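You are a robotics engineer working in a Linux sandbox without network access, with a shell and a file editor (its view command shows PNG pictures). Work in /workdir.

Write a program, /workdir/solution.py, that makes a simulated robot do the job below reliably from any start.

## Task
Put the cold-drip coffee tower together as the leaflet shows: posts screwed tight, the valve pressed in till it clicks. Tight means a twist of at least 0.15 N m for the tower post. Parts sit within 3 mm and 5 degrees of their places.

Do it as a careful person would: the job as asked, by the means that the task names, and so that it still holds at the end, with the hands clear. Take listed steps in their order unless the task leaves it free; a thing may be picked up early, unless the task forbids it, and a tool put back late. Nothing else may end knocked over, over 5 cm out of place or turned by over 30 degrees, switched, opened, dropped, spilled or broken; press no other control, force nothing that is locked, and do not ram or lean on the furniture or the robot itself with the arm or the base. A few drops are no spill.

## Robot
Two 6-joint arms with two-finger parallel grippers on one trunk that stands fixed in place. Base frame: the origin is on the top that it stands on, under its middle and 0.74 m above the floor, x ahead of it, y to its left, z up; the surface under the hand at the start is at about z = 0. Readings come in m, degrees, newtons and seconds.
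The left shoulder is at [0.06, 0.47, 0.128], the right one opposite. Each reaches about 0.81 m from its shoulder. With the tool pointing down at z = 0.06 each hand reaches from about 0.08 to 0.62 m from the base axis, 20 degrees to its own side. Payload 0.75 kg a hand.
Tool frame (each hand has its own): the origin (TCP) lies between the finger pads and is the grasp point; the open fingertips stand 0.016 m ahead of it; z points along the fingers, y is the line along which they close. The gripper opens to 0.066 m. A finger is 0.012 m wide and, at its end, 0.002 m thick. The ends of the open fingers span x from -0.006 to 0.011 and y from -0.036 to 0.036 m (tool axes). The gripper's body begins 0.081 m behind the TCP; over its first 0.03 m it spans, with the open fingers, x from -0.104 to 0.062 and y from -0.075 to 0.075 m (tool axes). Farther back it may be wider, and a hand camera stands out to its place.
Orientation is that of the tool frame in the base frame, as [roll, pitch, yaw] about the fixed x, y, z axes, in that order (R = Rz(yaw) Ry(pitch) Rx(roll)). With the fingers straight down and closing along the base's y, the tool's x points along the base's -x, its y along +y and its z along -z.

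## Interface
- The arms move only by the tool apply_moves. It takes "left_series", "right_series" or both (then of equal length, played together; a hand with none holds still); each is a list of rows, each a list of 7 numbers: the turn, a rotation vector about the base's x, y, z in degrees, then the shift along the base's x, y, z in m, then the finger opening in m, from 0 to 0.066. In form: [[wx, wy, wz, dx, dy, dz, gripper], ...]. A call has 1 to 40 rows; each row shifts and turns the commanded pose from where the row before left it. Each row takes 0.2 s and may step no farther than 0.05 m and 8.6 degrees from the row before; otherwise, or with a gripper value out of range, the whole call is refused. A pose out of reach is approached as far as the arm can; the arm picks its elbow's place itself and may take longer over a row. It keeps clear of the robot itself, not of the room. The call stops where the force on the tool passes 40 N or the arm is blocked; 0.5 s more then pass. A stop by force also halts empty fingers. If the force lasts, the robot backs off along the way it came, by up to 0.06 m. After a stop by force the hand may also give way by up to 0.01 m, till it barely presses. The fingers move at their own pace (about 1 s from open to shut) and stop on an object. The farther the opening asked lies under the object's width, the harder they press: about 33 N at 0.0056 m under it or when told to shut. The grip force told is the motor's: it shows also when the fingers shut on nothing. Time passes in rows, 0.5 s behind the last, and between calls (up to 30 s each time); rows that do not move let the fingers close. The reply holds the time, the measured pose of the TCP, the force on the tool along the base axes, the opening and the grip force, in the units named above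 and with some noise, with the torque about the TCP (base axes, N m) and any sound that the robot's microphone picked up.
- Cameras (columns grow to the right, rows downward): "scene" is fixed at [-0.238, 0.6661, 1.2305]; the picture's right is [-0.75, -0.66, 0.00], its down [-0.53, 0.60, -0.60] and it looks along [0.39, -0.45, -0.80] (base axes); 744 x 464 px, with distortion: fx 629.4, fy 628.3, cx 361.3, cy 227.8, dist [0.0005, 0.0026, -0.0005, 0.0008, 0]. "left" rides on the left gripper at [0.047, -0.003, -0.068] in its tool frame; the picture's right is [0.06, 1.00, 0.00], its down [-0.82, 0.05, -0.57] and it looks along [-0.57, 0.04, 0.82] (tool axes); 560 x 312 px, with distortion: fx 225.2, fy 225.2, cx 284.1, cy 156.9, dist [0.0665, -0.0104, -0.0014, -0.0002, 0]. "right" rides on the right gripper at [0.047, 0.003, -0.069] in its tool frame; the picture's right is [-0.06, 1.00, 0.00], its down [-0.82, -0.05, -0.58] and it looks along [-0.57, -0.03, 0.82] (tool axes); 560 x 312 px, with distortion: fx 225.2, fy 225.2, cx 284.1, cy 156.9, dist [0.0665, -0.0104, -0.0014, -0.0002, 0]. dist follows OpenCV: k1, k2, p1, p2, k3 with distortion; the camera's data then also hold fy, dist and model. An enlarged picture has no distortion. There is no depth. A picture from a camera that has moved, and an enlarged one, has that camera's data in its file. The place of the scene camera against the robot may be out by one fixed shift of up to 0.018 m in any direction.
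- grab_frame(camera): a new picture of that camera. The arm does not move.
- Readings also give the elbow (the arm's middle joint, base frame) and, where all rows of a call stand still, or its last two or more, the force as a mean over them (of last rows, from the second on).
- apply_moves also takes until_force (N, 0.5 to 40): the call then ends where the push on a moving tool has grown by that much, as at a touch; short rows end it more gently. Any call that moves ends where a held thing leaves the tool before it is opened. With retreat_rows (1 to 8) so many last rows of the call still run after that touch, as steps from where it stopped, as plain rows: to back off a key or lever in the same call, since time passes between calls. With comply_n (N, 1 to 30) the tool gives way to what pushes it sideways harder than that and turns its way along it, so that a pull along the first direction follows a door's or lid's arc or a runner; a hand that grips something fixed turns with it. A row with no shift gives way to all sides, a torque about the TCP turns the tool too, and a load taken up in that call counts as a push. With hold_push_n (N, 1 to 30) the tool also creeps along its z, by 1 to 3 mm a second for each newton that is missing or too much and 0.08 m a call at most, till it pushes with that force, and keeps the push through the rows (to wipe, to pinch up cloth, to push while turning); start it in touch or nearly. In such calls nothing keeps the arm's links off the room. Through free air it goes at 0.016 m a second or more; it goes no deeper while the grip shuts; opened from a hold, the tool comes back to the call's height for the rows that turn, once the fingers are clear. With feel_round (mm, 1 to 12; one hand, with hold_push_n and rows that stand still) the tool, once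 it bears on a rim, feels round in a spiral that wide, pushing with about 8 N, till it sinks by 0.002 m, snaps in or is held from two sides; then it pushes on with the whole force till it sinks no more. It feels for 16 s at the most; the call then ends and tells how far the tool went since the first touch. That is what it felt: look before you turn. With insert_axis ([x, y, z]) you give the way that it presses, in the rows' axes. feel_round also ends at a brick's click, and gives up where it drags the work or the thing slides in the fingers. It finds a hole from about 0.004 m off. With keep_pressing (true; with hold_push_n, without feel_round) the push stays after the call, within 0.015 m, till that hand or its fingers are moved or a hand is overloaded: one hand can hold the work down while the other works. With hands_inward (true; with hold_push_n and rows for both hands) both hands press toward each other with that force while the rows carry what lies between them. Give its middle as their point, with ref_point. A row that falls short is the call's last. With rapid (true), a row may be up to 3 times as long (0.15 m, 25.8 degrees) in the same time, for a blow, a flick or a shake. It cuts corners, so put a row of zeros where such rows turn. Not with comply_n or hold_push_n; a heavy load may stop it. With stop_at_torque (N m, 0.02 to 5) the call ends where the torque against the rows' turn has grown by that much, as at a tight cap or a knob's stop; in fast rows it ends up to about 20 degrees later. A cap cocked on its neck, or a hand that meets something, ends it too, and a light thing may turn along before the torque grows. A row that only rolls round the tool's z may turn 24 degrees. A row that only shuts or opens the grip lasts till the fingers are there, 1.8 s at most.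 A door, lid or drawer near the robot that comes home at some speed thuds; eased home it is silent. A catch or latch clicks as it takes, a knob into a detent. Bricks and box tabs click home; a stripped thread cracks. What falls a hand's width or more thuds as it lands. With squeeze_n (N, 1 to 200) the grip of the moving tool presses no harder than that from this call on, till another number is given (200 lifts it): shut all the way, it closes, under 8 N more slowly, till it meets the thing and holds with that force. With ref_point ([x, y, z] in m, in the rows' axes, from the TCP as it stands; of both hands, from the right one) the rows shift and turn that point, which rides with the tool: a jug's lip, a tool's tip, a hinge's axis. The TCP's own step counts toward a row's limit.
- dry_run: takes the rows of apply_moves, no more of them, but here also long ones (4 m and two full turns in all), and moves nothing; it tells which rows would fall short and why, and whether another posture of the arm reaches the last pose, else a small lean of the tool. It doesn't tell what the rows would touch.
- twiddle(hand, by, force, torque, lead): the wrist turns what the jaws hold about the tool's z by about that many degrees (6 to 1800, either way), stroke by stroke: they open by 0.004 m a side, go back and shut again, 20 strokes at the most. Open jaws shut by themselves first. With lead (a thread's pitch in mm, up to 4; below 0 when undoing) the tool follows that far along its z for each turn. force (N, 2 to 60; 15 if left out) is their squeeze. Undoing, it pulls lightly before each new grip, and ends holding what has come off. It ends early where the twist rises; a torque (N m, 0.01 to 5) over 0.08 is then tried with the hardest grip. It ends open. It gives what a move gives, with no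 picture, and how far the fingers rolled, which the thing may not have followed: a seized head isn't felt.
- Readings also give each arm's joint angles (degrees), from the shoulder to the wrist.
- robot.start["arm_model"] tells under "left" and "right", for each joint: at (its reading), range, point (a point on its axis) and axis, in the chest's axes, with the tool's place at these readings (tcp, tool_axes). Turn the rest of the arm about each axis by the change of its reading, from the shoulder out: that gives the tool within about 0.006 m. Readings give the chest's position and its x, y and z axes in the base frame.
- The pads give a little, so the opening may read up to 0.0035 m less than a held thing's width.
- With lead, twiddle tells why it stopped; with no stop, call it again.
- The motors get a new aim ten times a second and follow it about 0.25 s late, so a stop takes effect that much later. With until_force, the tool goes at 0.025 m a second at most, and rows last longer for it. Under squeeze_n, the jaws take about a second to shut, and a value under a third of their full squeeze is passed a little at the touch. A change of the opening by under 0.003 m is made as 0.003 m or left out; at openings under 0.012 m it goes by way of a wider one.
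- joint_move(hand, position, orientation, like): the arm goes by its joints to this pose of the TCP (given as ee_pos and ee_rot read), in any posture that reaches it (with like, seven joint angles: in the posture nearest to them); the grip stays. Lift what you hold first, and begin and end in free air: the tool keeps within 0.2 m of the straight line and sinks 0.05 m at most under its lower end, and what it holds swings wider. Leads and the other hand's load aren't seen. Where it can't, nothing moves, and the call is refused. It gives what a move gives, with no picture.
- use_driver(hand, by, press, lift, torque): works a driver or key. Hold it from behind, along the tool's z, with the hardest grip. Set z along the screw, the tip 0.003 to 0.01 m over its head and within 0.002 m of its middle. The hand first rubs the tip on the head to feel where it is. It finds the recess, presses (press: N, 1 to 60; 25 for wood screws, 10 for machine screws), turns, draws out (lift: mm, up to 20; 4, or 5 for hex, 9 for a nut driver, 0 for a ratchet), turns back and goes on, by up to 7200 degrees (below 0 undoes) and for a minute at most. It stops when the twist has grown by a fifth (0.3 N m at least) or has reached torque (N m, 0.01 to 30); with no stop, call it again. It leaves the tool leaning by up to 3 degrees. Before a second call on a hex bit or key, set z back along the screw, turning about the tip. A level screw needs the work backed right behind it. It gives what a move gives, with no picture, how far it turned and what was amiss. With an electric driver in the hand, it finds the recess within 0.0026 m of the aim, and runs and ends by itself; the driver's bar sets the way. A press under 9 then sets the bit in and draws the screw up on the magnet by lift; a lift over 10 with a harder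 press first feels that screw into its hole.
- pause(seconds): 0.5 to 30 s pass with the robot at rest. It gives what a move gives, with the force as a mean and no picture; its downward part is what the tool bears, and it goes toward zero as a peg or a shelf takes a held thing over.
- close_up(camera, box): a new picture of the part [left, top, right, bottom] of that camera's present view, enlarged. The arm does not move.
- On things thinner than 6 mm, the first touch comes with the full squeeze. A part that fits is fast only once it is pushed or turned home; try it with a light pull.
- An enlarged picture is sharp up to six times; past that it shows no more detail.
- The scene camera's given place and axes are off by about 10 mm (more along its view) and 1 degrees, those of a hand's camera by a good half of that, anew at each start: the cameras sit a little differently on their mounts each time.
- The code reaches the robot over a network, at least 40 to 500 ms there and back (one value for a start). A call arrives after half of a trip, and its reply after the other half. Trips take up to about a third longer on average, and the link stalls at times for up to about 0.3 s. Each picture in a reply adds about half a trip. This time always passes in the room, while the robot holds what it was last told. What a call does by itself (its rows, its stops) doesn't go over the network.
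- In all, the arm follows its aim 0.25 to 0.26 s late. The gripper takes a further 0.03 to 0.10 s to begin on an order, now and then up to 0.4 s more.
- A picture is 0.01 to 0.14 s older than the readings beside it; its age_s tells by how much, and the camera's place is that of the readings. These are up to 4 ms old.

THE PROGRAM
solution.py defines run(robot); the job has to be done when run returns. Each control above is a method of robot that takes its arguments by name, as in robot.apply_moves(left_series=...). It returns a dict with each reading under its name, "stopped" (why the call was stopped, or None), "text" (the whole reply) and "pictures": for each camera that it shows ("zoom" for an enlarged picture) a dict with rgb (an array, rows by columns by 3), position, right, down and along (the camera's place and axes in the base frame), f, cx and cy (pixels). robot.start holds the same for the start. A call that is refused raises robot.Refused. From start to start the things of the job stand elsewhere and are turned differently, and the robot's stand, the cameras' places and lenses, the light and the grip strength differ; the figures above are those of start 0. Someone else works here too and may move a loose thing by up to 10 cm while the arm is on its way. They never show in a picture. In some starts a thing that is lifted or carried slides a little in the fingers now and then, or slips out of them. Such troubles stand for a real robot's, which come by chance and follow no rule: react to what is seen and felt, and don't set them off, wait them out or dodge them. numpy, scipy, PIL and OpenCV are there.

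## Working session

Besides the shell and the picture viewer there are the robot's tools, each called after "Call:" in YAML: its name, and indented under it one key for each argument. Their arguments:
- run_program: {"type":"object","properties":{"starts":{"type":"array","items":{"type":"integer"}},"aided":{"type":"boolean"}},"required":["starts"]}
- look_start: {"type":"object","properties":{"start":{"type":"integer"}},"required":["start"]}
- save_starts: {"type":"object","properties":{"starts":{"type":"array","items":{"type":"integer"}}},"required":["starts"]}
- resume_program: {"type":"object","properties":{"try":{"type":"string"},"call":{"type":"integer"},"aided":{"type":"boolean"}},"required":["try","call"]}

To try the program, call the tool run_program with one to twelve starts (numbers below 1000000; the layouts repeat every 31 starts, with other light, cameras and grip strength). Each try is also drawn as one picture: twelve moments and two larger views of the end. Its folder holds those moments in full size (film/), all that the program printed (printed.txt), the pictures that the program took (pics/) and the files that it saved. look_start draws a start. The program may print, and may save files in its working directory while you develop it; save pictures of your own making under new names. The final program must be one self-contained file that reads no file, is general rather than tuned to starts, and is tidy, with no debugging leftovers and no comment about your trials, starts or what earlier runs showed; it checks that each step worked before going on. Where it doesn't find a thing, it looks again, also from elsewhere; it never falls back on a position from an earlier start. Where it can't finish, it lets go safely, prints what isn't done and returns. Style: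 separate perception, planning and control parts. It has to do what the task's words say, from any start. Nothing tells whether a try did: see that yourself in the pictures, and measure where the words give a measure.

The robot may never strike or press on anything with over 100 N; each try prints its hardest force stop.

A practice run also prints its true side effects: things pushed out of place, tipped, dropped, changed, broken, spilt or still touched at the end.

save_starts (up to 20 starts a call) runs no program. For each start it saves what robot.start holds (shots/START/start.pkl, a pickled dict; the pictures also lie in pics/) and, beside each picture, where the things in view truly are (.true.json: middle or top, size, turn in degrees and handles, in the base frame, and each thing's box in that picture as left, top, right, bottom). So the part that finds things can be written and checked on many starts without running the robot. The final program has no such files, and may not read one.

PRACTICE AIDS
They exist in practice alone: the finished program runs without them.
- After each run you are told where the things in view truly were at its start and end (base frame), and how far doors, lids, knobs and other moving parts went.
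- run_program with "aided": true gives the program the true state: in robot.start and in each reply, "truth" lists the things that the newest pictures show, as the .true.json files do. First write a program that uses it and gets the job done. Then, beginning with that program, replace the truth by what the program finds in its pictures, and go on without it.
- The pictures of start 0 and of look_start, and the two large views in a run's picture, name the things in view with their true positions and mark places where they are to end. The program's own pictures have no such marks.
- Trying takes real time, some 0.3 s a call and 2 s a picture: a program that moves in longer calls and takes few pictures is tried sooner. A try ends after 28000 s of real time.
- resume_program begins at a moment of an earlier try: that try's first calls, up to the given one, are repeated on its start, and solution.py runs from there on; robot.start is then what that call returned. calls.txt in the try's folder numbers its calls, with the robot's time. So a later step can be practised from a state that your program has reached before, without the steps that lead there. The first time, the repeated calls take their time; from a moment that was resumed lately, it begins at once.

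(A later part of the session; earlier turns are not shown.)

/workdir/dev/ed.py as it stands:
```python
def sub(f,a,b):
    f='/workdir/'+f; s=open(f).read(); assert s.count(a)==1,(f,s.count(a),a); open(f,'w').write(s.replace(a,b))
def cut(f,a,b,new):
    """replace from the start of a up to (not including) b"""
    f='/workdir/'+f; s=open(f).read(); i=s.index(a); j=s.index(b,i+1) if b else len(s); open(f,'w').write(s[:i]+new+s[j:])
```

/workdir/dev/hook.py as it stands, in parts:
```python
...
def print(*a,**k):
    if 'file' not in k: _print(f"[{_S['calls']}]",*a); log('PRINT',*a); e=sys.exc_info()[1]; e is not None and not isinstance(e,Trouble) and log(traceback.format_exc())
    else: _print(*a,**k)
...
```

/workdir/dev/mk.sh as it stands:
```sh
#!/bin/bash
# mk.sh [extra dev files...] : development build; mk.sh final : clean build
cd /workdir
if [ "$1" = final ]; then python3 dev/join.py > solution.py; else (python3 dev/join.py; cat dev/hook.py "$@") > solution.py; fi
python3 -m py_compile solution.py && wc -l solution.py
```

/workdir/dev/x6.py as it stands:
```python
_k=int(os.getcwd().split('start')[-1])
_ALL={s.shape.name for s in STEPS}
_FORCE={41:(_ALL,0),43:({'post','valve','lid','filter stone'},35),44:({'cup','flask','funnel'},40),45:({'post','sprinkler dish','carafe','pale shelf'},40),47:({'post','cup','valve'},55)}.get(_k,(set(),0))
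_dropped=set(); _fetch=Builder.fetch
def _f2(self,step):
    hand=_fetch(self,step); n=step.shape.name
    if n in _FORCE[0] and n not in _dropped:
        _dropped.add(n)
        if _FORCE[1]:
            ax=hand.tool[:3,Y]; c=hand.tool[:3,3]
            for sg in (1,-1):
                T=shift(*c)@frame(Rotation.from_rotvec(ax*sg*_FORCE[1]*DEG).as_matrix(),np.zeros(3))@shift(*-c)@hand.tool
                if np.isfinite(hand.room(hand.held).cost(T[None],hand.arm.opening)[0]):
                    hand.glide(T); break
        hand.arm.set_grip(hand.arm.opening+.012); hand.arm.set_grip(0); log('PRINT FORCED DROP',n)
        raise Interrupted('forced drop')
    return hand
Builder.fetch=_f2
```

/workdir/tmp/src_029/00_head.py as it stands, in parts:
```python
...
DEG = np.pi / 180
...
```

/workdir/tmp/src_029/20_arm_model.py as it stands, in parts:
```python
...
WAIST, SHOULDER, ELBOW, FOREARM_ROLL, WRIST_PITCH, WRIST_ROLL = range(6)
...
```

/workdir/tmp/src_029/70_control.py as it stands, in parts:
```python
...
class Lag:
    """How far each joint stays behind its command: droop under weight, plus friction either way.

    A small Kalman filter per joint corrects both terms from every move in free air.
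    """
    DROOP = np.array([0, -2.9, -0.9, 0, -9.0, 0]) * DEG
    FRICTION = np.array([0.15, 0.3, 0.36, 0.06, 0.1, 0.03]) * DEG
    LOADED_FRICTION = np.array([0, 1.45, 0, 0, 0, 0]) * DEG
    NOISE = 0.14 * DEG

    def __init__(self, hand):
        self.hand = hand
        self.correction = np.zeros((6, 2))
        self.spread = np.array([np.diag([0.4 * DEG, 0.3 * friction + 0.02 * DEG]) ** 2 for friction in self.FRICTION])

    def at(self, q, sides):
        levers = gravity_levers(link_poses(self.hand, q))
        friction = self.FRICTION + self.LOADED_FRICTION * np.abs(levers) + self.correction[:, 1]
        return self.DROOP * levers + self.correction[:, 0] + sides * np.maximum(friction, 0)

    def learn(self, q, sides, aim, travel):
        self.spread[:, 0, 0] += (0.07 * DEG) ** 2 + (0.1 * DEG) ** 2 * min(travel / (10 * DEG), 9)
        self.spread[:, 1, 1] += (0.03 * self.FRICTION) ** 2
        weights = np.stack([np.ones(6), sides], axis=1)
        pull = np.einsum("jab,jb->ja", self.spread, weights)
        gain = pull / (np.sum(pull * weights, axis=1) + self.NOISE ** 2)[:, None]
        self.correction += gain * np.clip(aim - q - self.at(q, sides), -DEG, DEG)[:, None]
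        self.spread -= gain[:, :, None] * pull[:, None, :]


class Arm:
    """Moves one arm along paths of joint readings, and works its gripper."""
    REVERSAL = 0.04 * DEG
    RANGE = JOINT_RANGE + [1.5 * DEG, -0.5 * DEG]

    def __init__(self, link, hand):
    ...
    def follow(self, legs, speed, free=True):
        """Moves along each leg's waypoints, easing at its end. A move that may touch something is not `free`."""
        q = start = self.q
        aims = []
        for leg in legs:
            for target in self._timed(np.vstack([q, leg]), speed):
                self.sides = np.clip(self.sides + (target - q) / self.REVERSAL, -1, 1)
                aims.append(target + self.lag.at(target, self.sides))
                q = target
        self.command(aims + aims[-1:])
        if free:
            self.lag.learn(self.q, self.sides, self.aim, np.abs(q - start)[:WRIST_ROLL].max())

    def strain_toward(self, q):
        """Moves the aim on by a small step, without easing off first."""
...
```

```bash
cd /workdir && cat src/20_arm_model.py | sed -n 1,51p; grep -n "def strain" -A14 src/50_room.py; python3 - <<'EOF'
import pickle,numpy as np
np.set_printoptions(precision=1,suppress=True,linewidth=200)
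R=pickle.load(open('/workdir/runs/031_start75/rec.pkl','rb'))
for r in R:
    if r['call'] in (577,578,579,580,585,586,596,597,598,599,626,627,634,635,636,637,638,639,640,641,645,646,647,648,649,654,656): print(r['call'],np.degrees(r['q']),np.degrees(r['aim']-r['q']),np.degrees(r['corr'][:,0]),r['force'])
EOF
```

```text
SHOULDERS = {"left": np.array([0.06, 0.47, 0.128]), "right": np.array([0.06, -0.47, 0.128])}
UPPER_ARM, ELBOW_OFFSET, FOREARM, WRIST_TO_TCP = 0.3, 0.05955, 0.3, 0.1997
JOINT_AXES = [Z, Y, Y, X, Y, X]
WAIST, SHOULDER, ELBOW, FOREARM_ROLL, WRIST_PITCH, WRIST_ROLL = range(6)
JOINT_RANGE = np.array([[-175, 175], [-104, 70], [11.3, 178], [-175, 175], [0, 126], [-175, 175]]) * DEG
FULLY_OPEN = 0.066
FINGERTIP = 0.016


def link_poses(hand, q):
    """The poses of the six links, each with its origin on its joint, and of the tool."""
    q = np.moveaxis(q, -1, 0)
    links = [shift(*SHOULDERS[hand]) @ turn(Z, q[WAIST])]
    links.append(links[-1] @ turn(Y, q[SHOULDER]))
    links.append(links[-1] @ shift(ELBOW_OFFSET, 0, UPPER_ARM) @ turn(Y, q[ELBOW] - np.pi / 2))
    links.append(links[-1] @ shift(FOREARM) @ turn(X, q[FOREARM_ROLL]))
    links.append(links[-1] @ turn(Y, q[WRIST_PITCH]))
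    links.append(links[-1] @ turn(X, q[WRIST_ROLL]))
    return links + [links[-1] @ shift(WRIST_TO_TCP) @ turn(Y, np.pi / 2)]


def tool_pose(hand, q):
    return link_poses(hand, q)[-1]


def joints_for(hand, tool):
    """The elbow-up joint angles for a tool pose (or a stack of them); NaN where it is too far."""
    wrist = tool[..., :3, 3] - WRIST_TO_TCP * tool[..., :3, Z] - SHOULDERS[hand]
    waist = np.arctan2(wrist[..., Y], wrist[..., X])
    span, upper = length(wrist), np.hypot(UPPER_ARM, ELBOW_OFFSET)
    with np.errstate(invalid="ignore"):
        lean = np.arccos(wrist[..., Z] / span) - np.arccos((upper ** 2 + span ** 2 - FOREARM ** 2) / (2 * upper * span))
        bend = np.pi - np.arccos((upper ** 2 + FOREARM ** 2 - span ** 2) / (2 * upper * FOREARM))
    shoulder = lean - np.arctan2(ELBOW_OFFSET, UPPER_ARM)
    rest = turn(Y, np.pi / 2 - lean - bend) @ turn(Z, -waist) @ tool @ turn(Y, -np.pi / 2)
    return np.stack([waist, shoulder, lean + bend - shoulder, np.arctan2(rest[..., 1, 0], -rest[..., 2, 0]),
                     np.arccos(np.clip(rest[..., 0, 0], -1, 1)), np.arctan2(rest[..., 0, 1], rest[..., 0, 2])], -1)


def joint_twists(links, point):
    """How a point on the tool shifts and turns with each joint: a 6 x 6 matrix."""
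    axes = np.array([link[:3, axis] for link, axis in zip(links, JOINT_AXES)])
    levers = point - np.array([link[:3, 3] for link in links[:6]])
    return np.vstack([np.cross(axes, levers).T, axes.T])


def gravity_levers(links):
    """For each joint, the lever with which a weight at the gripper turns it forward."""
    return -joint_twists(links, links[-1][:3, 3] - 0.1 * links[-1][:3, Z])[Z]


10:def strain(q, give=0.0):
11-    """How awkward postures are: zero well inside the usable ranges, infinite outside them by more than `give`."""
12-    margin = (np.minimum(q - USABLE_RANGE[:, 0], USABLE_RANGE[:, 1] - q) + give) / (15 * DEG)
13-    cost = np.sum(np.maximum(1 - margin, 0) ** 2 / (0.25 + np.abs(margin)), axis=-1)
14-    return np.where(np.all(margin > 0, axis=-1), cost, np.inf)
15-
16-
17-def first_easy(costs, enough):
18-    """The index of the first cost that is low enough, else of the lowest; of the last if all are infinite."""
19-    return np.argmin(np.maximum(costs, enough)) if np.isfinite(costs).any() else -1
20-
21-
22-def at_waist(q, waist):
23-    return np.append(waist, q[1:])
24-
577 [-63.2  43.5  35.3  41.4  86.4 -70.5] [ 0.2  0.  -1.8  0.2  0.3  0.5] [ 0.   0.7 -1.6  0.3  1.   0.6] [-6.8, 11.4, -3.6]
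578 [-63.2  43.5  35.7  41.5  86.  -70.9] [ 0.  -1.1 -2.   0.2  0.9  1. ] [ 0.   0.5 -1.3  0.3  0.7  0.5] [3.1, -4.7, -0.4]
579 [-37.3  34.9  51.3 -41.8  73.1  67.4] [ 0.3 -0.  -1.6 -0.3  0.4  0.7] [ 0.   0.5 -1.3  0.3  0.7  0.5] [-9.5, 5.2, 0.2]
580 [-36.4  43.6  35.3 -43.4  86.   71.2] [ 0.3 -0.6 -0.4 -0.3 -0.3  1. ] [ 0.   0.5 -1.3  0.3  0.7  0.5] [-12.3, 7.8, -0.2]
585 [-63.2  43.6  35.2  41.2  86.1 -70.5] [ 0.1  0.4 -2.2  0.4  0.9  0.7] [ 0.   0.8 -1.7  0.3  1.1  0.7] [0.1, -1.2, 2.3]
586 [-63.3  43.4  35.8  41.6  85.7 -70.8] [ 0.1 -0.7 -2.4  0.1  1.2  1. ] [ 0.   0.7 -1.6  0.4  1.1  0.6] [6.1, -11.3, 7.0]
596 [-63.3  43.4  35.6  41.5  86.  -70.6] [ 0.2 -1.2 -1.8  0.2  0.6  0.8] [ 0.   0.8 -2.1  0.3  1.1  0.8] [0.4, -2.0, -0.5]
597 [-63.3  43.4  35.7  41.5  85.9 -70.4] [ 0.1 -0.8 -2.4  0.4  1.   0.5] [ 0.1  0.8 -2.   0.3  1.1  0.7] [0.1, 2.3, 1.1]
598 [-37.5  36.   49.1 -42.   74.3  67.1] [ 0.5 -0.5 -1.  -0.   0.2  1.3] [ 0.1  0.8 -2.   0.3  1.1  0.7] [-8.7, 2.5, -0.3]
599 [-36.6  45.4  32.  -43.8  87.4  70.1] [ 0.3 -0.3 -1.  -0.1  0.3  1.5] [ 0.1  0.8 -2.   0.3  1.1  0.7] [-8.6, 4.3, 0.2]
626 [-63.8  48.3  26.9  41.6  89.4 -68.8] [-0.1  1.  -3.7  0.3  1.2  1.4] [ 0.   1.2 -2.6  0.4  1.5  1. ] [-6.0, 11.7, -3.9]
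627 [-63.8  48.6  26.7  41.6  89.2 -68.5] [ 0.1  0.9 -3.6  0.1  1.   1.3] [ 0.   1.3 -2.8  0.3  1.4  1.1] [-2.1, 2.4, 0.0]
634 [-63.7  48.3  27.1  41.6  89.  -68.7] [-0.1  1.9 -5.5  0.3  2.1  1.9] [ 0.1  1.2 -2.8  0.3  1.4  1.2] [-6.4, 12.2, -4.4]
635 [-63.7  49.5  25.2  41.5  90.1 -68.1] [-0.1  1.2 -4.1  0.1  1.4  1.6] [ 0.   1.6 -3.2  0.2  1.8  1.5] [-6.2, 11.6, -3.9]
636 [-63.7  49.   24.8  41.3  89.7 -67.7] [-0.1 -1.3 -3.7  0.3  1.3  1.3] [ 0.   1.6 -3.3  0.2  1.6  1.5] [4.0, -8.6, -0.1]
637 [-63.8  48.9  26.8  41.6  89.7 -68.5] [-0.1  1.7 -4.6  0.3  1.7  1.8] [ 0.   1.7 -3.1  0.3  1.7  1.4] [1.3, -2.4, 2.7]
638 [-63.7  49.4  26.4  41.2  89.3 -68. ] [ 0.1  1.4 -5.5  0.5  2.2  1.6] [ 0.1  1.8 -3.6  0.2  1.7  1.6] [3.1, -6.3, 2.7]
639 [-63.8  49.6  26.1  41.3  89.5 -68. ] [ 0.1 -0.1 -3.9  0.2  1.5  1.6] [ 0.   1.8 -4.   0.4  1.9  1.5] [4.6, -10.7, 6.1]
640 [-38.6  38.   47.8 -41.4  72.9  68.2] [ 0.3 -0.  -2.   0.3  0.4  1. ] [ 0.   1.8 -4.   0.4  1.9  1.5] [-7.4, 4.1, -0.3]
641 [-37.6  47.4  30.4 -43.2  86.1  72.3] [ 0.2  1.  -3.5 -0.1  1.4  1. ] [ 0.   1.8 -4.   0.4  1.9  1.5] [-8.8, 4.0, 0.3]
645 [-63.8  49.6  24.5  41.6  90.  -67.7] [-0.1  3.5 -8.6  0.2  3.4  2.8] [ 0.   1.8 -4.   0.4  1.9  1.5] [-5.5, 10.6, -3.4]
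646 [-63.9  50.4  23.3  41.5  90.8 -67.3] [-0.1  3.2 -7.9  0.3  3.1  2.8] [ 0.   2.3 -4.5  0.3  2.4  2.1] [0.8, 0.9, 1.1]
647 [-63.8  51.3  23.   41.4  91.2 -66.9] [-0.1  2.8 -8.1  0.5  3.   2.8] [ 0.   2.7 -4.9  0.4  2.8  2.4] [-4.3, 7.7, -2.7]
648 [-63.8  51.   22.4  41.4  91.4 -66.6] [-0.1  3.2 -8.   0.7  2.9  2.6] [ 0.   2.9 -5.4  0.4  2.9  2.5] [-5.5, 9.7, -3.0]
649 [-63.8  51.2  22.7  41.4  91.  -67.1] [-0.1  3.3 -8.8  0.7  3.4  3.1] [ 0.   3.2 -5.8  0.5  2.9  2.5] [1.9, -3.7, 2.5]
654 [-63.8  50.7  23.   41.3  90.5 -66.8] [-0.1  4.  -9.5  0.9  4.1  3. ] [ 0.   3.3 -6.3  0.6  3.1  2.8] [-0.6, 4.3, -1.1]
656 [ 61.9 -48.8 143.9  -1.4  47.3   5.5] [-1.7 -1.1 -0.1  2.1  0.1 -2.7] [ 0.   3.3 -6.3  0.6  3.1  2.8] [2.7, 3.2, 2.5]
```

```bash
cd /workdir && python3 - <<'EOF'
import pickle,numpy as np,glob
np.set_printoptions(precision=1,suppress=True,linewidth=200)
for f in sorted(glob.glob('runs/03*/rec.pkl')):
    R=pickle.load(open(f,'rb')); s=f.split('/')[1]
    for h in ('left','right'):
        C=np.degrees([r['corr'][:,0] for r in R if r['hand']==h]); Q=np.degrees([r['q'] for r in R if r['hand']==h]); calls=[r['call'] for r in R if r['hand']==h]
        k=np.abs(C).max(1).argmax()
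        s+=f"  {h[0]} {np.abs(C).max(0)} @{calls[k]} el{Q[k,2]:.0f} end {np.abs(C[-1]).max():.1f}"
    print(s)
EOF
```

```text
030_start62  l [0.8 0.6 0.7 0.7 0.5 0.9] @642 el150 end 0.4  r [0.7 1.4 0.8 0.9 0.5 1. ] @412 el92 end 0.3
030_start63  l [0.4 0.7 0.8 0.6 0.6 0.7] @590 el149 end 0.1  r [0.9 1.9 4.  1.1 2.7 0.9] @703 el34 end 2.3
030_start64  l [0.9 0.6 0.6 0.8 0.6 0.8] @586 el150 end 0.5  r [0.6 0.6 1.  0.7 1.  0.9] @505 el68 end 0.5
030_start65  l [1.  0.6 0.8 0.9 0.7 0.9] @1024 el150 end 0.6  r [0.9 1.4 1.4 0.5 1.1 1.1] @965 el37 end 1.0
030_start66  l [0.9 0.6 1.3 1.  0.9 0.7] @604 el46 end 0.5  r [1.  0.5 0.7 1.  0.7 0.8] @532 el150 end 0.6
030_start67  l [1.  0.6 0.8 0.8 0.9 1.4] @592 el150 end 0.6  r [0.4 0.7 0.7 0.5 0.5 0.9] @623 el150 end 0.5
030_start68  l [0.4 0.5 1.2 0.4 1.2 0.7] @370 el41 end 0.6  r [0.9 0.8 1.6 0.7 1.2 0.8] @726 el53 end 0.8
030_start69  l [0.9 0.9 1.8 0.9 1.1 0.9] @760 el61 end 0.3  r [1.3 0.9 1.9 1.6 1.2 1.8] @630 el52 end 1.5
030_start70  l [0.6 1.  1.1 0.9 0.6 0.9] @50 el55 end 0.6  r [0.6 1.  1.8 0.7 0.8 1. ] @734 el151 end 1.8
030_start75  l [0.6 1.1 2.3 1.5 1.8 1.8] @384 el66 end 0.6  r [0.7 0.7 1.  1.  0.9 1.1] @1055 el151 end 0.6
031_start65  l [0.9 0.6 0.6 0.9 0.7 0.9] @9 el68 end 0.2  r [0.5 0.4 0.5 0.4 0.6 0.6] @70 el135 end 0.3
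031_start71  l [0.8 1.  1.  0.9 0.8 0.9] @584 el47 end 0.4  r [0.6 1.  1.9 0.8 1.4 0.9] @696 el31 end 1.5
031_start72  l [0.9 0.5 1.  0.9 0.7 1.2] @639 el115 end 0.5  r [1.2 0.6 0.8 1.3 1.  2.2] @620 el150 end 0.7
031_start73  l [0.9 0.8 1.5 1.  1.1 0.9] @544 el51 end 0.6  r [0.5 0.7 1.2 0.7 0.9 1.2] @414 el134 end 0.4
031_start74  l [1.3 0.7 1.3 2.  1.3 2.3] @759 el150 end 1.3  r [0.9 1.4 1.9 0.9 1.4 1.3] @876 el25 end 1.3
031_start75  l [1.7 3.3 6.3 2.  3.1 2.8] @650 el22 end 0.9  r [0.9 1.1 1.2 0.9 1.2 1.1] @1189 el54 end 1.1
031_start76  l [0.9 0.8 1.3 0.9 0.9 1.3] @613 el44 end 0.6  r [1.4 0.8 1.5 1.3 0.8 1.7] @147 el149 end 0.5
031_start77  l [1.  0.9 1.1 1.1 0.9 1.2] @707 el66 end 0.8  r [1.  1.  2.  0.8 1.4 0.9] @776 el46 end 1.1
031_start78  l [0.5 0.7 1.2 0.7 0.7 1.1] @354 el41 end 0.6  r [0.8 0.8 1.2 0.7 0.6 0.9] @798 el149 end 1.2
031_start79  l [1.9 1.5 2.1 1.7 1.7 1.3] @413 el58 end 1.9  r [1.  0.7 1.1 1.2 1.  0.9] @1045 el150 end 0.8
```

```bash
cd /workdir && grep -E "screw|STATE|PRINT|CHECK|swing -|REPLY" runs/031_start74/log.txt | awk -F'[][ ]' '$2>=250 && $2<=440' | cut -c1-140 | head -70
```

```text
[254 443s 495]       swing -110 twist -0.104 base [(0.419, 0.034, 163.0)] F [-10.8, 6.6, 0.6] off [ 0.7  1.1 49.7]
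[261 457s 510]       swing -110 twist -0.131 base [(0.419, 0.034, 163.0)] F [-9.2, 5.2, 0.4] off [ 0.3  0.6 50.9]
[268 472s 526]       swing -110 twist -0.066 base [(0.419, 0.034, 163.0)] F [-9.7, 4.5, -0.2] off [ 0.7  0.2 50.6]
[275 484s 538]       swing -50 twist 0.042 base [(0.419, 0.034, 163.0)] F [4.2, -6.4, -3.3] off [ 0.3  0.4 51.6]
[276 486s 541]       swing -15 twist 0.008 base [(0.419, 0.035, 163.0)] F [-7.3, 6.4, 0.4] off [ 0.3  0.5 51.3]
[277 488s 544]       swing -15 twist -0.013 base [(0.419, 0.035, 163.0)] F [-6.4, 3.8, -0.7] off [ 0.3  0.7 51.2]
[278 489s 546]       swing -15 twist 0.024 base [(0.419, 0.035, 163.0)] F [-8.1, 2.5, 0.3] off [ 0.5  0.7 51.3]
[279 491s 549]       swing -15 twist 0.044 base [(0.419, 0.035, 163.0)] F [-11.1, 5.7, 0.3] off [ 0.6  1.4 51.4]
[280 492s 551]       swing -0 twist 0.030 base [(0.419, 0.035, 163.0)] F [-0.2, -0.6, 3.8] off [ 0.6  1.3 51.4]
[287 502s 561]       swing -15 twist 0.059 base [(0.419, 0.035, 163.0)] F [6.9, -11.2, 1.1] off [-0.3  0.3 51.2]
[288 504s 563]       swing -15 twist -0.123 base [(0.419, 0.035, 163.0)] F [5.0, -10.1, 0.6] off [-0.6  0.4 51.2]
[289 506s 566]       swing -15 twist 0.054 base [(0.419, 0.035, 163.0)] F [6.5, -9.4, -0.2] off [-0.1  0.5 51.3]
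[290 506s 567]       swing -0 twist 0.052 base [(0.419, 0.035, 163.0)] F [7.8, -10.0, -0.5] off [-0.1  0.5 51.3]
[297 515s 576]       swing -15 twist 0.054 base [(0.419, 0.035, 163.0)] F [6.6, -12.1, 1.3] off [ 0.2  0.1 51.2]
[298 516s 578]       swing -15 twist -0.132 base [(0.419, 0.035, 163.0)] F [3.9, -7.9, 0.1] off [-0.8  0.5 51.4]
[299 518s 581]       swing -15 twist 0.015 base [(0.419, 0.035, 163.0)] F [7.6, -10.2, -0.4] off [-0.7  0.8 51.4]
[300 519s 582]       swing -0 twist 0.037 base [(0.419, 0.035, 163.0)] F [8.6, -10.2, -2.6] off [-0.7  0.9 51.4]
[307 527s 591]       swing -15 twist -0.044 base [(0.42, 0.035, 164.0)] F [5.6, -9.9, 0.9] off [ 0.   0.6 52. ]
[308 529s 593]       swing -15 twist -0.161 base [(0.42, 0.035, 164.0)] F [5.9, -8.8, -0.2] off [ 0.7  0.5 51.7]
[309 530s 595]       swing -15 twist 0.139 base [(0.42, 0.035, 164.0)] F [6.1, -8.0, -0.2] off [ 1.3  0.5 52. ]
[310 532s 597]       swing -0 twist 0.054 base [(0.42, 0.035, 164.0)] F [7.2, -8.5, 0.2] off [ 1.3  0.5 52. ]
[317 540s 605]       swing -15 twist 0.038 base [(0.42, 0.035, 164.0)] F [6.2, -12.0, 0.8] off [ 0.3  0.2 49.5]
[318 541s 606]       swing -15 twist -0.210 base [(0.42, 0.035, 164.0)] F [6.6, -10.0, 0.3] off [ 1.   0.  49.3]
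[319 543s 609]       swing -15 twist 0.133 base [(0.42, 0.035, 164.0)] F [6.3, -8.0, 0.4] off [ 1.1 -0.3 49.7]
[320 544s 610]       swing -0 twist 0.047 base [(0.42, 0.035, 164.0)] F [7.3, -9.5, -0.2] off [ 1.1 -0.2 49.7]
[327 552s 618]       swing -15 twist -0.007 base [(0.42, 0.035, 164.0)] F [7.1, -11.4, 1.2] off [ 0.8  0.4 48.2]
[328 554s 620]       swing -15 twist -0.075 base [(0.42, 0.035, 164.0)] F [5.8, -9.7, -0.2] off [ 1.   0.2 48.4]
[329 556s 623]       swing -15 twist 0.114 base [(0.42, 0.035, 164.0)] F [6.6, -8.1, 0.2] off [ 0.9  0.1 48.2]
[330 557s 624]       swing -0 twist 0.084 base [(0.42, 0.035, 164.0)] F [8.2, -9.3, 0.2] off [ 0.9  0.2 48.2]
[337 565s 632]       swing -15 twist 0.027 base [(0.42, 0.035, 164.0)] F [6.0, -11.4, -0.1] off [ 0.3  0.3 47.7]
[338 566s 634]       swing -15 twist -0.127 base [(0.42, 0.035, 164.0)] F [6.0, -7.9, 0.4] off [ 0.1  0.3 47.7]
[339 568s 637]       swing -15 twist 0.123 base [(0.42, 0.035, 164.0)] F [6.1, -9.2, -0.1] off [ 0.5  0.4 48. ]
[340 569s 638]       swing -0 twist 0.098 base [(0.42, 0.035, 164.0)] F [8.5, -9.7, -0.5] off [ 0.5  0.5 48. ]
[347 577s 646]       swing -15 twist 0.012 base [(0.42, 0.035, 164.0)] F [7.1, -12.1, 1.1] off [-0.6  0.5 50.2]
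[348 579s 648]       swing -15 twist -0.101 base [(0.42, 0.035, 164.0)] F [5.8, -9.4, 1.6] off [-1.   0.8 50. ]
[349 580s 651]       swing -15 twist 0.037 base [(0.42, 0.035, 164.0)] F [6.5, -10.6, 0.2] off [-1.   1.4 50.3]
[350 582s 652]       swing -0 twist 0.067 base [(0.42, 0.035, 164.0)] F [8.4, -10.6, -0.9] off [-1.1  1.5 50.3]
[357 590s 661]       swing -15 twist 0.019 base [(0.42, 0.035, 163.0)] F [5.7, -11.5, 1.1] off [ 0.7  0.3 50.8]
[358 591s 663]       swing -15 twist 0.083 base [(0.42, 0.035, 163.0)] F [4.9, -9.5, -0.8] off [ 1.1 -0.  50.8]
[359 593s 665]       swing -15 twist -0.099 base [(0.42, 0.035, 163.0)] F [6.6, -8.5, 1.1] off [ 1.5 -0.2 50.8]
[360 594s 667]       swing -0 twist 0.027 base [(0.42, 0.035, 163.0)] F [7.3, -9.1, -3.0] off [ 1.6 -0.1 50.8]
[367 602s 675]       swing -15 twist 0.054 base [(0.42, 0.035, 164.0)] F [7.1, -11.6, 0.3] off [-0.1  0.4 50.2]
[368 604s 677]       swing -15 twist 0.062 base [(0.42, 0.035, 164.0)] F [6.4, -9.1, 1.3] off [ 1.   0.1 50.2]
[369 606s 679]       swing -15 twist -0.035 base [(0.42, 0.035, 164.0)] F [7.6, -10.9, -0.5] off [ 1.8 -0.8 50.3]
[370 606s 681]       swing -0 twist 0.047 base [(0.42, 0.035, 164.0)] F [6.7, -9.5, 0.8] off [ 1.8 -0.7 50.3]
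[372 609s 683]       swing -10 twist -0.075 base [(0.42, 0.035, 164.0)] F [6.5, -8.5, 0.3] off [ 0.9  0.1 51.9]
[374 615s 686] PRINT post: the post doesn't get tight
[374 615s 686] STATE recover
[380 623s 694] STATE screw
[380 623s 694]   screw left entry 30 pinch 74 lean 45 back 55 sweep 110
[402 653s 717]       swing -15 twist -0.015 base [(0.42, 0.036, 164.0)] F [4.9, -9.2, 2.5] off [-0.2  0.3 73.6]
[403 654s 719]       swing -15 twist 0.024 base [(0.42, 0.036, 164.0)] F [7.4, -10.1, 2.0] off [ 0.3  0.3 73.9]
[404 656s 721]       swing -15 twist 0.119 base [(0.42, 0.036, 164.0)] F [7.2, -8.3, 1.7] off [ 0.8  0.1 73.9]
[405 657s 723]       swing -0 twist -0.113 base [(0.42, 0.036, 164.0)] F [4.5, -5.5, -0.7] off [ 0.7  0.1 73.9]
[413 666s 732]       swing -15 twist -0.019 base [(0.42, 0.036, 164.0)] F [6.8, -10.3, 2.6] off [ 0.9  0.1 76.7]
[414 668s 734]       swing -15 twist 0.014 base [(0.42, 0.036, 164.0)] F [6.2, -8.5, 0.0] off [ 1.4 -0.2 76.4]
[415 670s 737]       swing -15 twist 0.065 base [(0.42, 0.036, 164.0)] F [7.0, -10.2, 0.4] off [ 2.5 -1.4 76.5]
[416 671s 738]       swing -0 twist 0.094 base [(0.42, 0.036, 164.0)] F [4.8, -5.7, -1.8] off [ 2.5 -1.4 76.5]
[427 683s 749]       swing -15 twist 0.017 base [(0.42, 0.036, 163.0)] F [6.6, -10.5, 2.0] off [ 0.2 -0.1 67.5]
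[428 684s 751]       swing -15 twist 0.145 base [(0.42, 0.036, 163.0)] F [6.2, -10.2, 2.3] off [ 0.1  0.2 67.5]
[429 686s 753]       swing -15 twist 0.093 base [(0.42, 0.036, 163.0)] F [5.1, -6.5, 0.2] off [-0.6  0.9 67.7]
[430 687s 755]       swing -0 twist -0.067 base [(0.42, 0.036, 163.0)] F [8.2, -9.3, 1.2] off [-0.6  1.  67.7]
[439 697s 763]       swing -15 twist -0.072 base [(0.42, 0.036, 163.0)] F [8.4, -13.5, 2.8] off [ 1.1 -0.  74.9]
[440 699s 765]       swing -15 twist 0.005 base [(0.42, 0.036, 163.0)] F [5.4, -8.3, 1.0] off [ 1.1 -0.2 75.2]
```

```bash
cd /workdir && cat > /tmp/e.py <<'EOF'
exec(open('dev/ed.py').read())
sub('src/70_control.py','''    NOISE = 0.14 * DEG
''','''    NOISE, PLAUSIBLE = 0.14 * DEG, 1.5 * DEG
''')
sub('src/70_control.py','''        self.spread -= gain[:, :, None] * pull[:, None, :]
''','''        self.spread -= gain[:, :, None] * pull[:, None, :]

    def shed_drift(self):
        """Gives up the part of the correction that is too large for a lag: by that the aim itself has drifted."""
        drift = self.correction[:, 0] * (1 - self.PLAUSIBLE / max(np.abs(self.correction[:, 0]).max(), self.PLAUSIBLE))
        self.correction[:, 0] -= drift
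        return drift
''')
sub('src/70_control.py','''np.abs(q - start)[:WRIST_ROLL].max())
''','''np.abs(q - start)[:WRIST_ROLL].max())
            self.aim = self.aim - self.lag.shed_drift()
''')
EOF
python3 /tmp/e.py; awk 'length>120' src/*.py; grep -E "screw|STATE|PRINT|CHECK|REPLY" runs/031_start74/log.txt | awk -F'[][ ]' '$2>=200 && $2<=800' | cut -c1-140 | head -30; python3 - <<'EOF'
import pickle,numpy as np
P=pickle.load(open('/workdir/runs/031_start74/pics.pkl','rb'))
last=None
for k in sorted(P):
    if 150<k<480:
        t=[u for u in P[k]['truth'] if u['name']=='tower post' and u['centre'][2]>.15]
        b=[u for u in P[k]['truth'] if u['name']=='coffee tower base']
        if t: print(k,t[0]['yaw'],t[0]['centre'][2],b[0]['yaw'] if b else '',end=' | ')
EOF
```

```text
[374 615s 686] PRINT post: the post doesn't get tight
[374 615s 686] STATE recover
[380 623s 694] STATE screw
[380 623s 694]   screw left entry 30 pinch 74 lean 45 back 55 sweep 110
[499 773s 847]   CHECK post True [ 0.  -0.2 -5.8] [ 0.6  0.5 -0. ]
[499 773s 847] STATE step 5 post
[529 820s 889]   CHECK post True [ 0.3 -0.6 -0.4] [-0.2 -0.1  0. ]
[529 820s 889] STATE screw
[529 820s 889]   screw right entry 20 pinch 50 lean 35 back 70 sweep 140
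[707 1122s 1216]   CHECK post True [ 0.2 -0.1 -5. ] [-0.2 -0.1  0. ]
[707 1122s 1217] STATE step 4 post
[757 1188s 1286]   CHECK post True [ 0.1 -0.8 -0.9] [-0.4  0.   0. ]
[757 1188s 1286] STATE screw
[758 1195s 1289]   screw left entry 10 pinch 74 lean 0 back 160 sweep 325
152 -45.0 0.204 162.0 | 162 -43.0 0.191 162.0 | 166 -73.0 0.191 161.0 | 167 -73.0 0.191 161.0 | 170 -73.0 0.191 161.0 | 171 -73.0 0.191 161.0 | 173 -73.0 0.191 161.0 | 174 -73.0 0.191 161.0 | 178 -73.0 0.191 161.0 | 182 -73.0 0.191 161.0 | 183 -73.0 0.191 161.0 | 190 178.0 0.191 162.0 | 191 178.0 0.191 162.0 | 198 69.0 0.19 162.0 | 199 69.0 0.19 162.0 | 206 -41.0 0.19 162.0 | 207 -41.0 0.19 162.0 | 213 -153.0 0.189 162.0 | 214 -153.0 0.189 162.0 | 220 96.0 0.189 163.0 | 221 96.0 0.189 163.0 | 228 -17.0 0.189 163.0 | 229 -17.0 0.189 163.0 | 235 -128.0 0.188 163.0 | 236 -128.0 0.188 163.0 | 243 122.0 0.188 163.0 | 244 122.0 0.188 163.0 | 250 12.0 0.187 163.0 | 251 12.0 0.187 163.0 | 257 -100.0 0.187 163.0 | 258 -100.0 0.187 163.0 | 264 150.0 0.187 163.0 | 265 150.0 0.187 163.0 | 271 41.0 0.186 163.0 | 272 41.0 0.186 163.0 | 283 -60.0 0.186 163.0 | 284 -60.0 0.186 163.0 | 293 -60.0 0.186 163.0 | 294 -60.0 0.186 163.0 | 303 -61.0 0.186 163.0 | 304 -61.0 0.186 163.0 | 313 -61.0 0.186 164.0 | 314 -61.0 0.186 164.0 | 323 -61.0 0.186 164.0 | 324 -61.0 0.186 164.0 | 333 -62.0 0.186 164.0 | 334 -62.0 0.186 164.0 | 343 -62.0 0.186 164.0 | 344 -62.0 0.186 164.0 | 353 -62.0 0.186 164.0 | 354 -62.0 0.186 164.0 | 363 -63.0 0.186 164.0 | 364 -63.0 0.186 164.0 | 380 -63.0 0.186 164.0 | 383 -63.0 0.186 164.0 | 384 -63.0 0.186 164.0 | 387 -63.0 0.186 164.0 | 388 -63.0 0.186 164.0 | 394 -63.0 0.186 164.0 | 398 -63.0 0.186 164.0 | 399 -63.0 0.186 164.0 | 408 -64.0 0.186 164.0 | 409 -64.0 0.186 164.0 | 419 -64.0 0.186 164.0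 | 420 -64.0 0.186 164.0 | 433 -65.0 0.186 163.0 | 434 -65.0 0.186 163.0 | 445 -65.0 0.186 163.0 | 446 -65.0 0.186 163.0 | 455 -66.0 0.186 163.0 | 456 -66.0 0.186 163.0 | 465 -66.0 0.186 163.0 | 466 -66.0 0.186 163.0 | 475 -66.0 0.186 164.0 | 476 -66.0 0.186 164.0 | 
```

```bash
cd /workdir && dev/mk.sh dev/x6.py && sed -n 1,5p dev/join.py
```

```text
3097 solution.py
import glob
print("\n\n\n".join(open(f).read().strip("\n") for f in sorted(glob.glob('/workdir/src/*.py'))))
```

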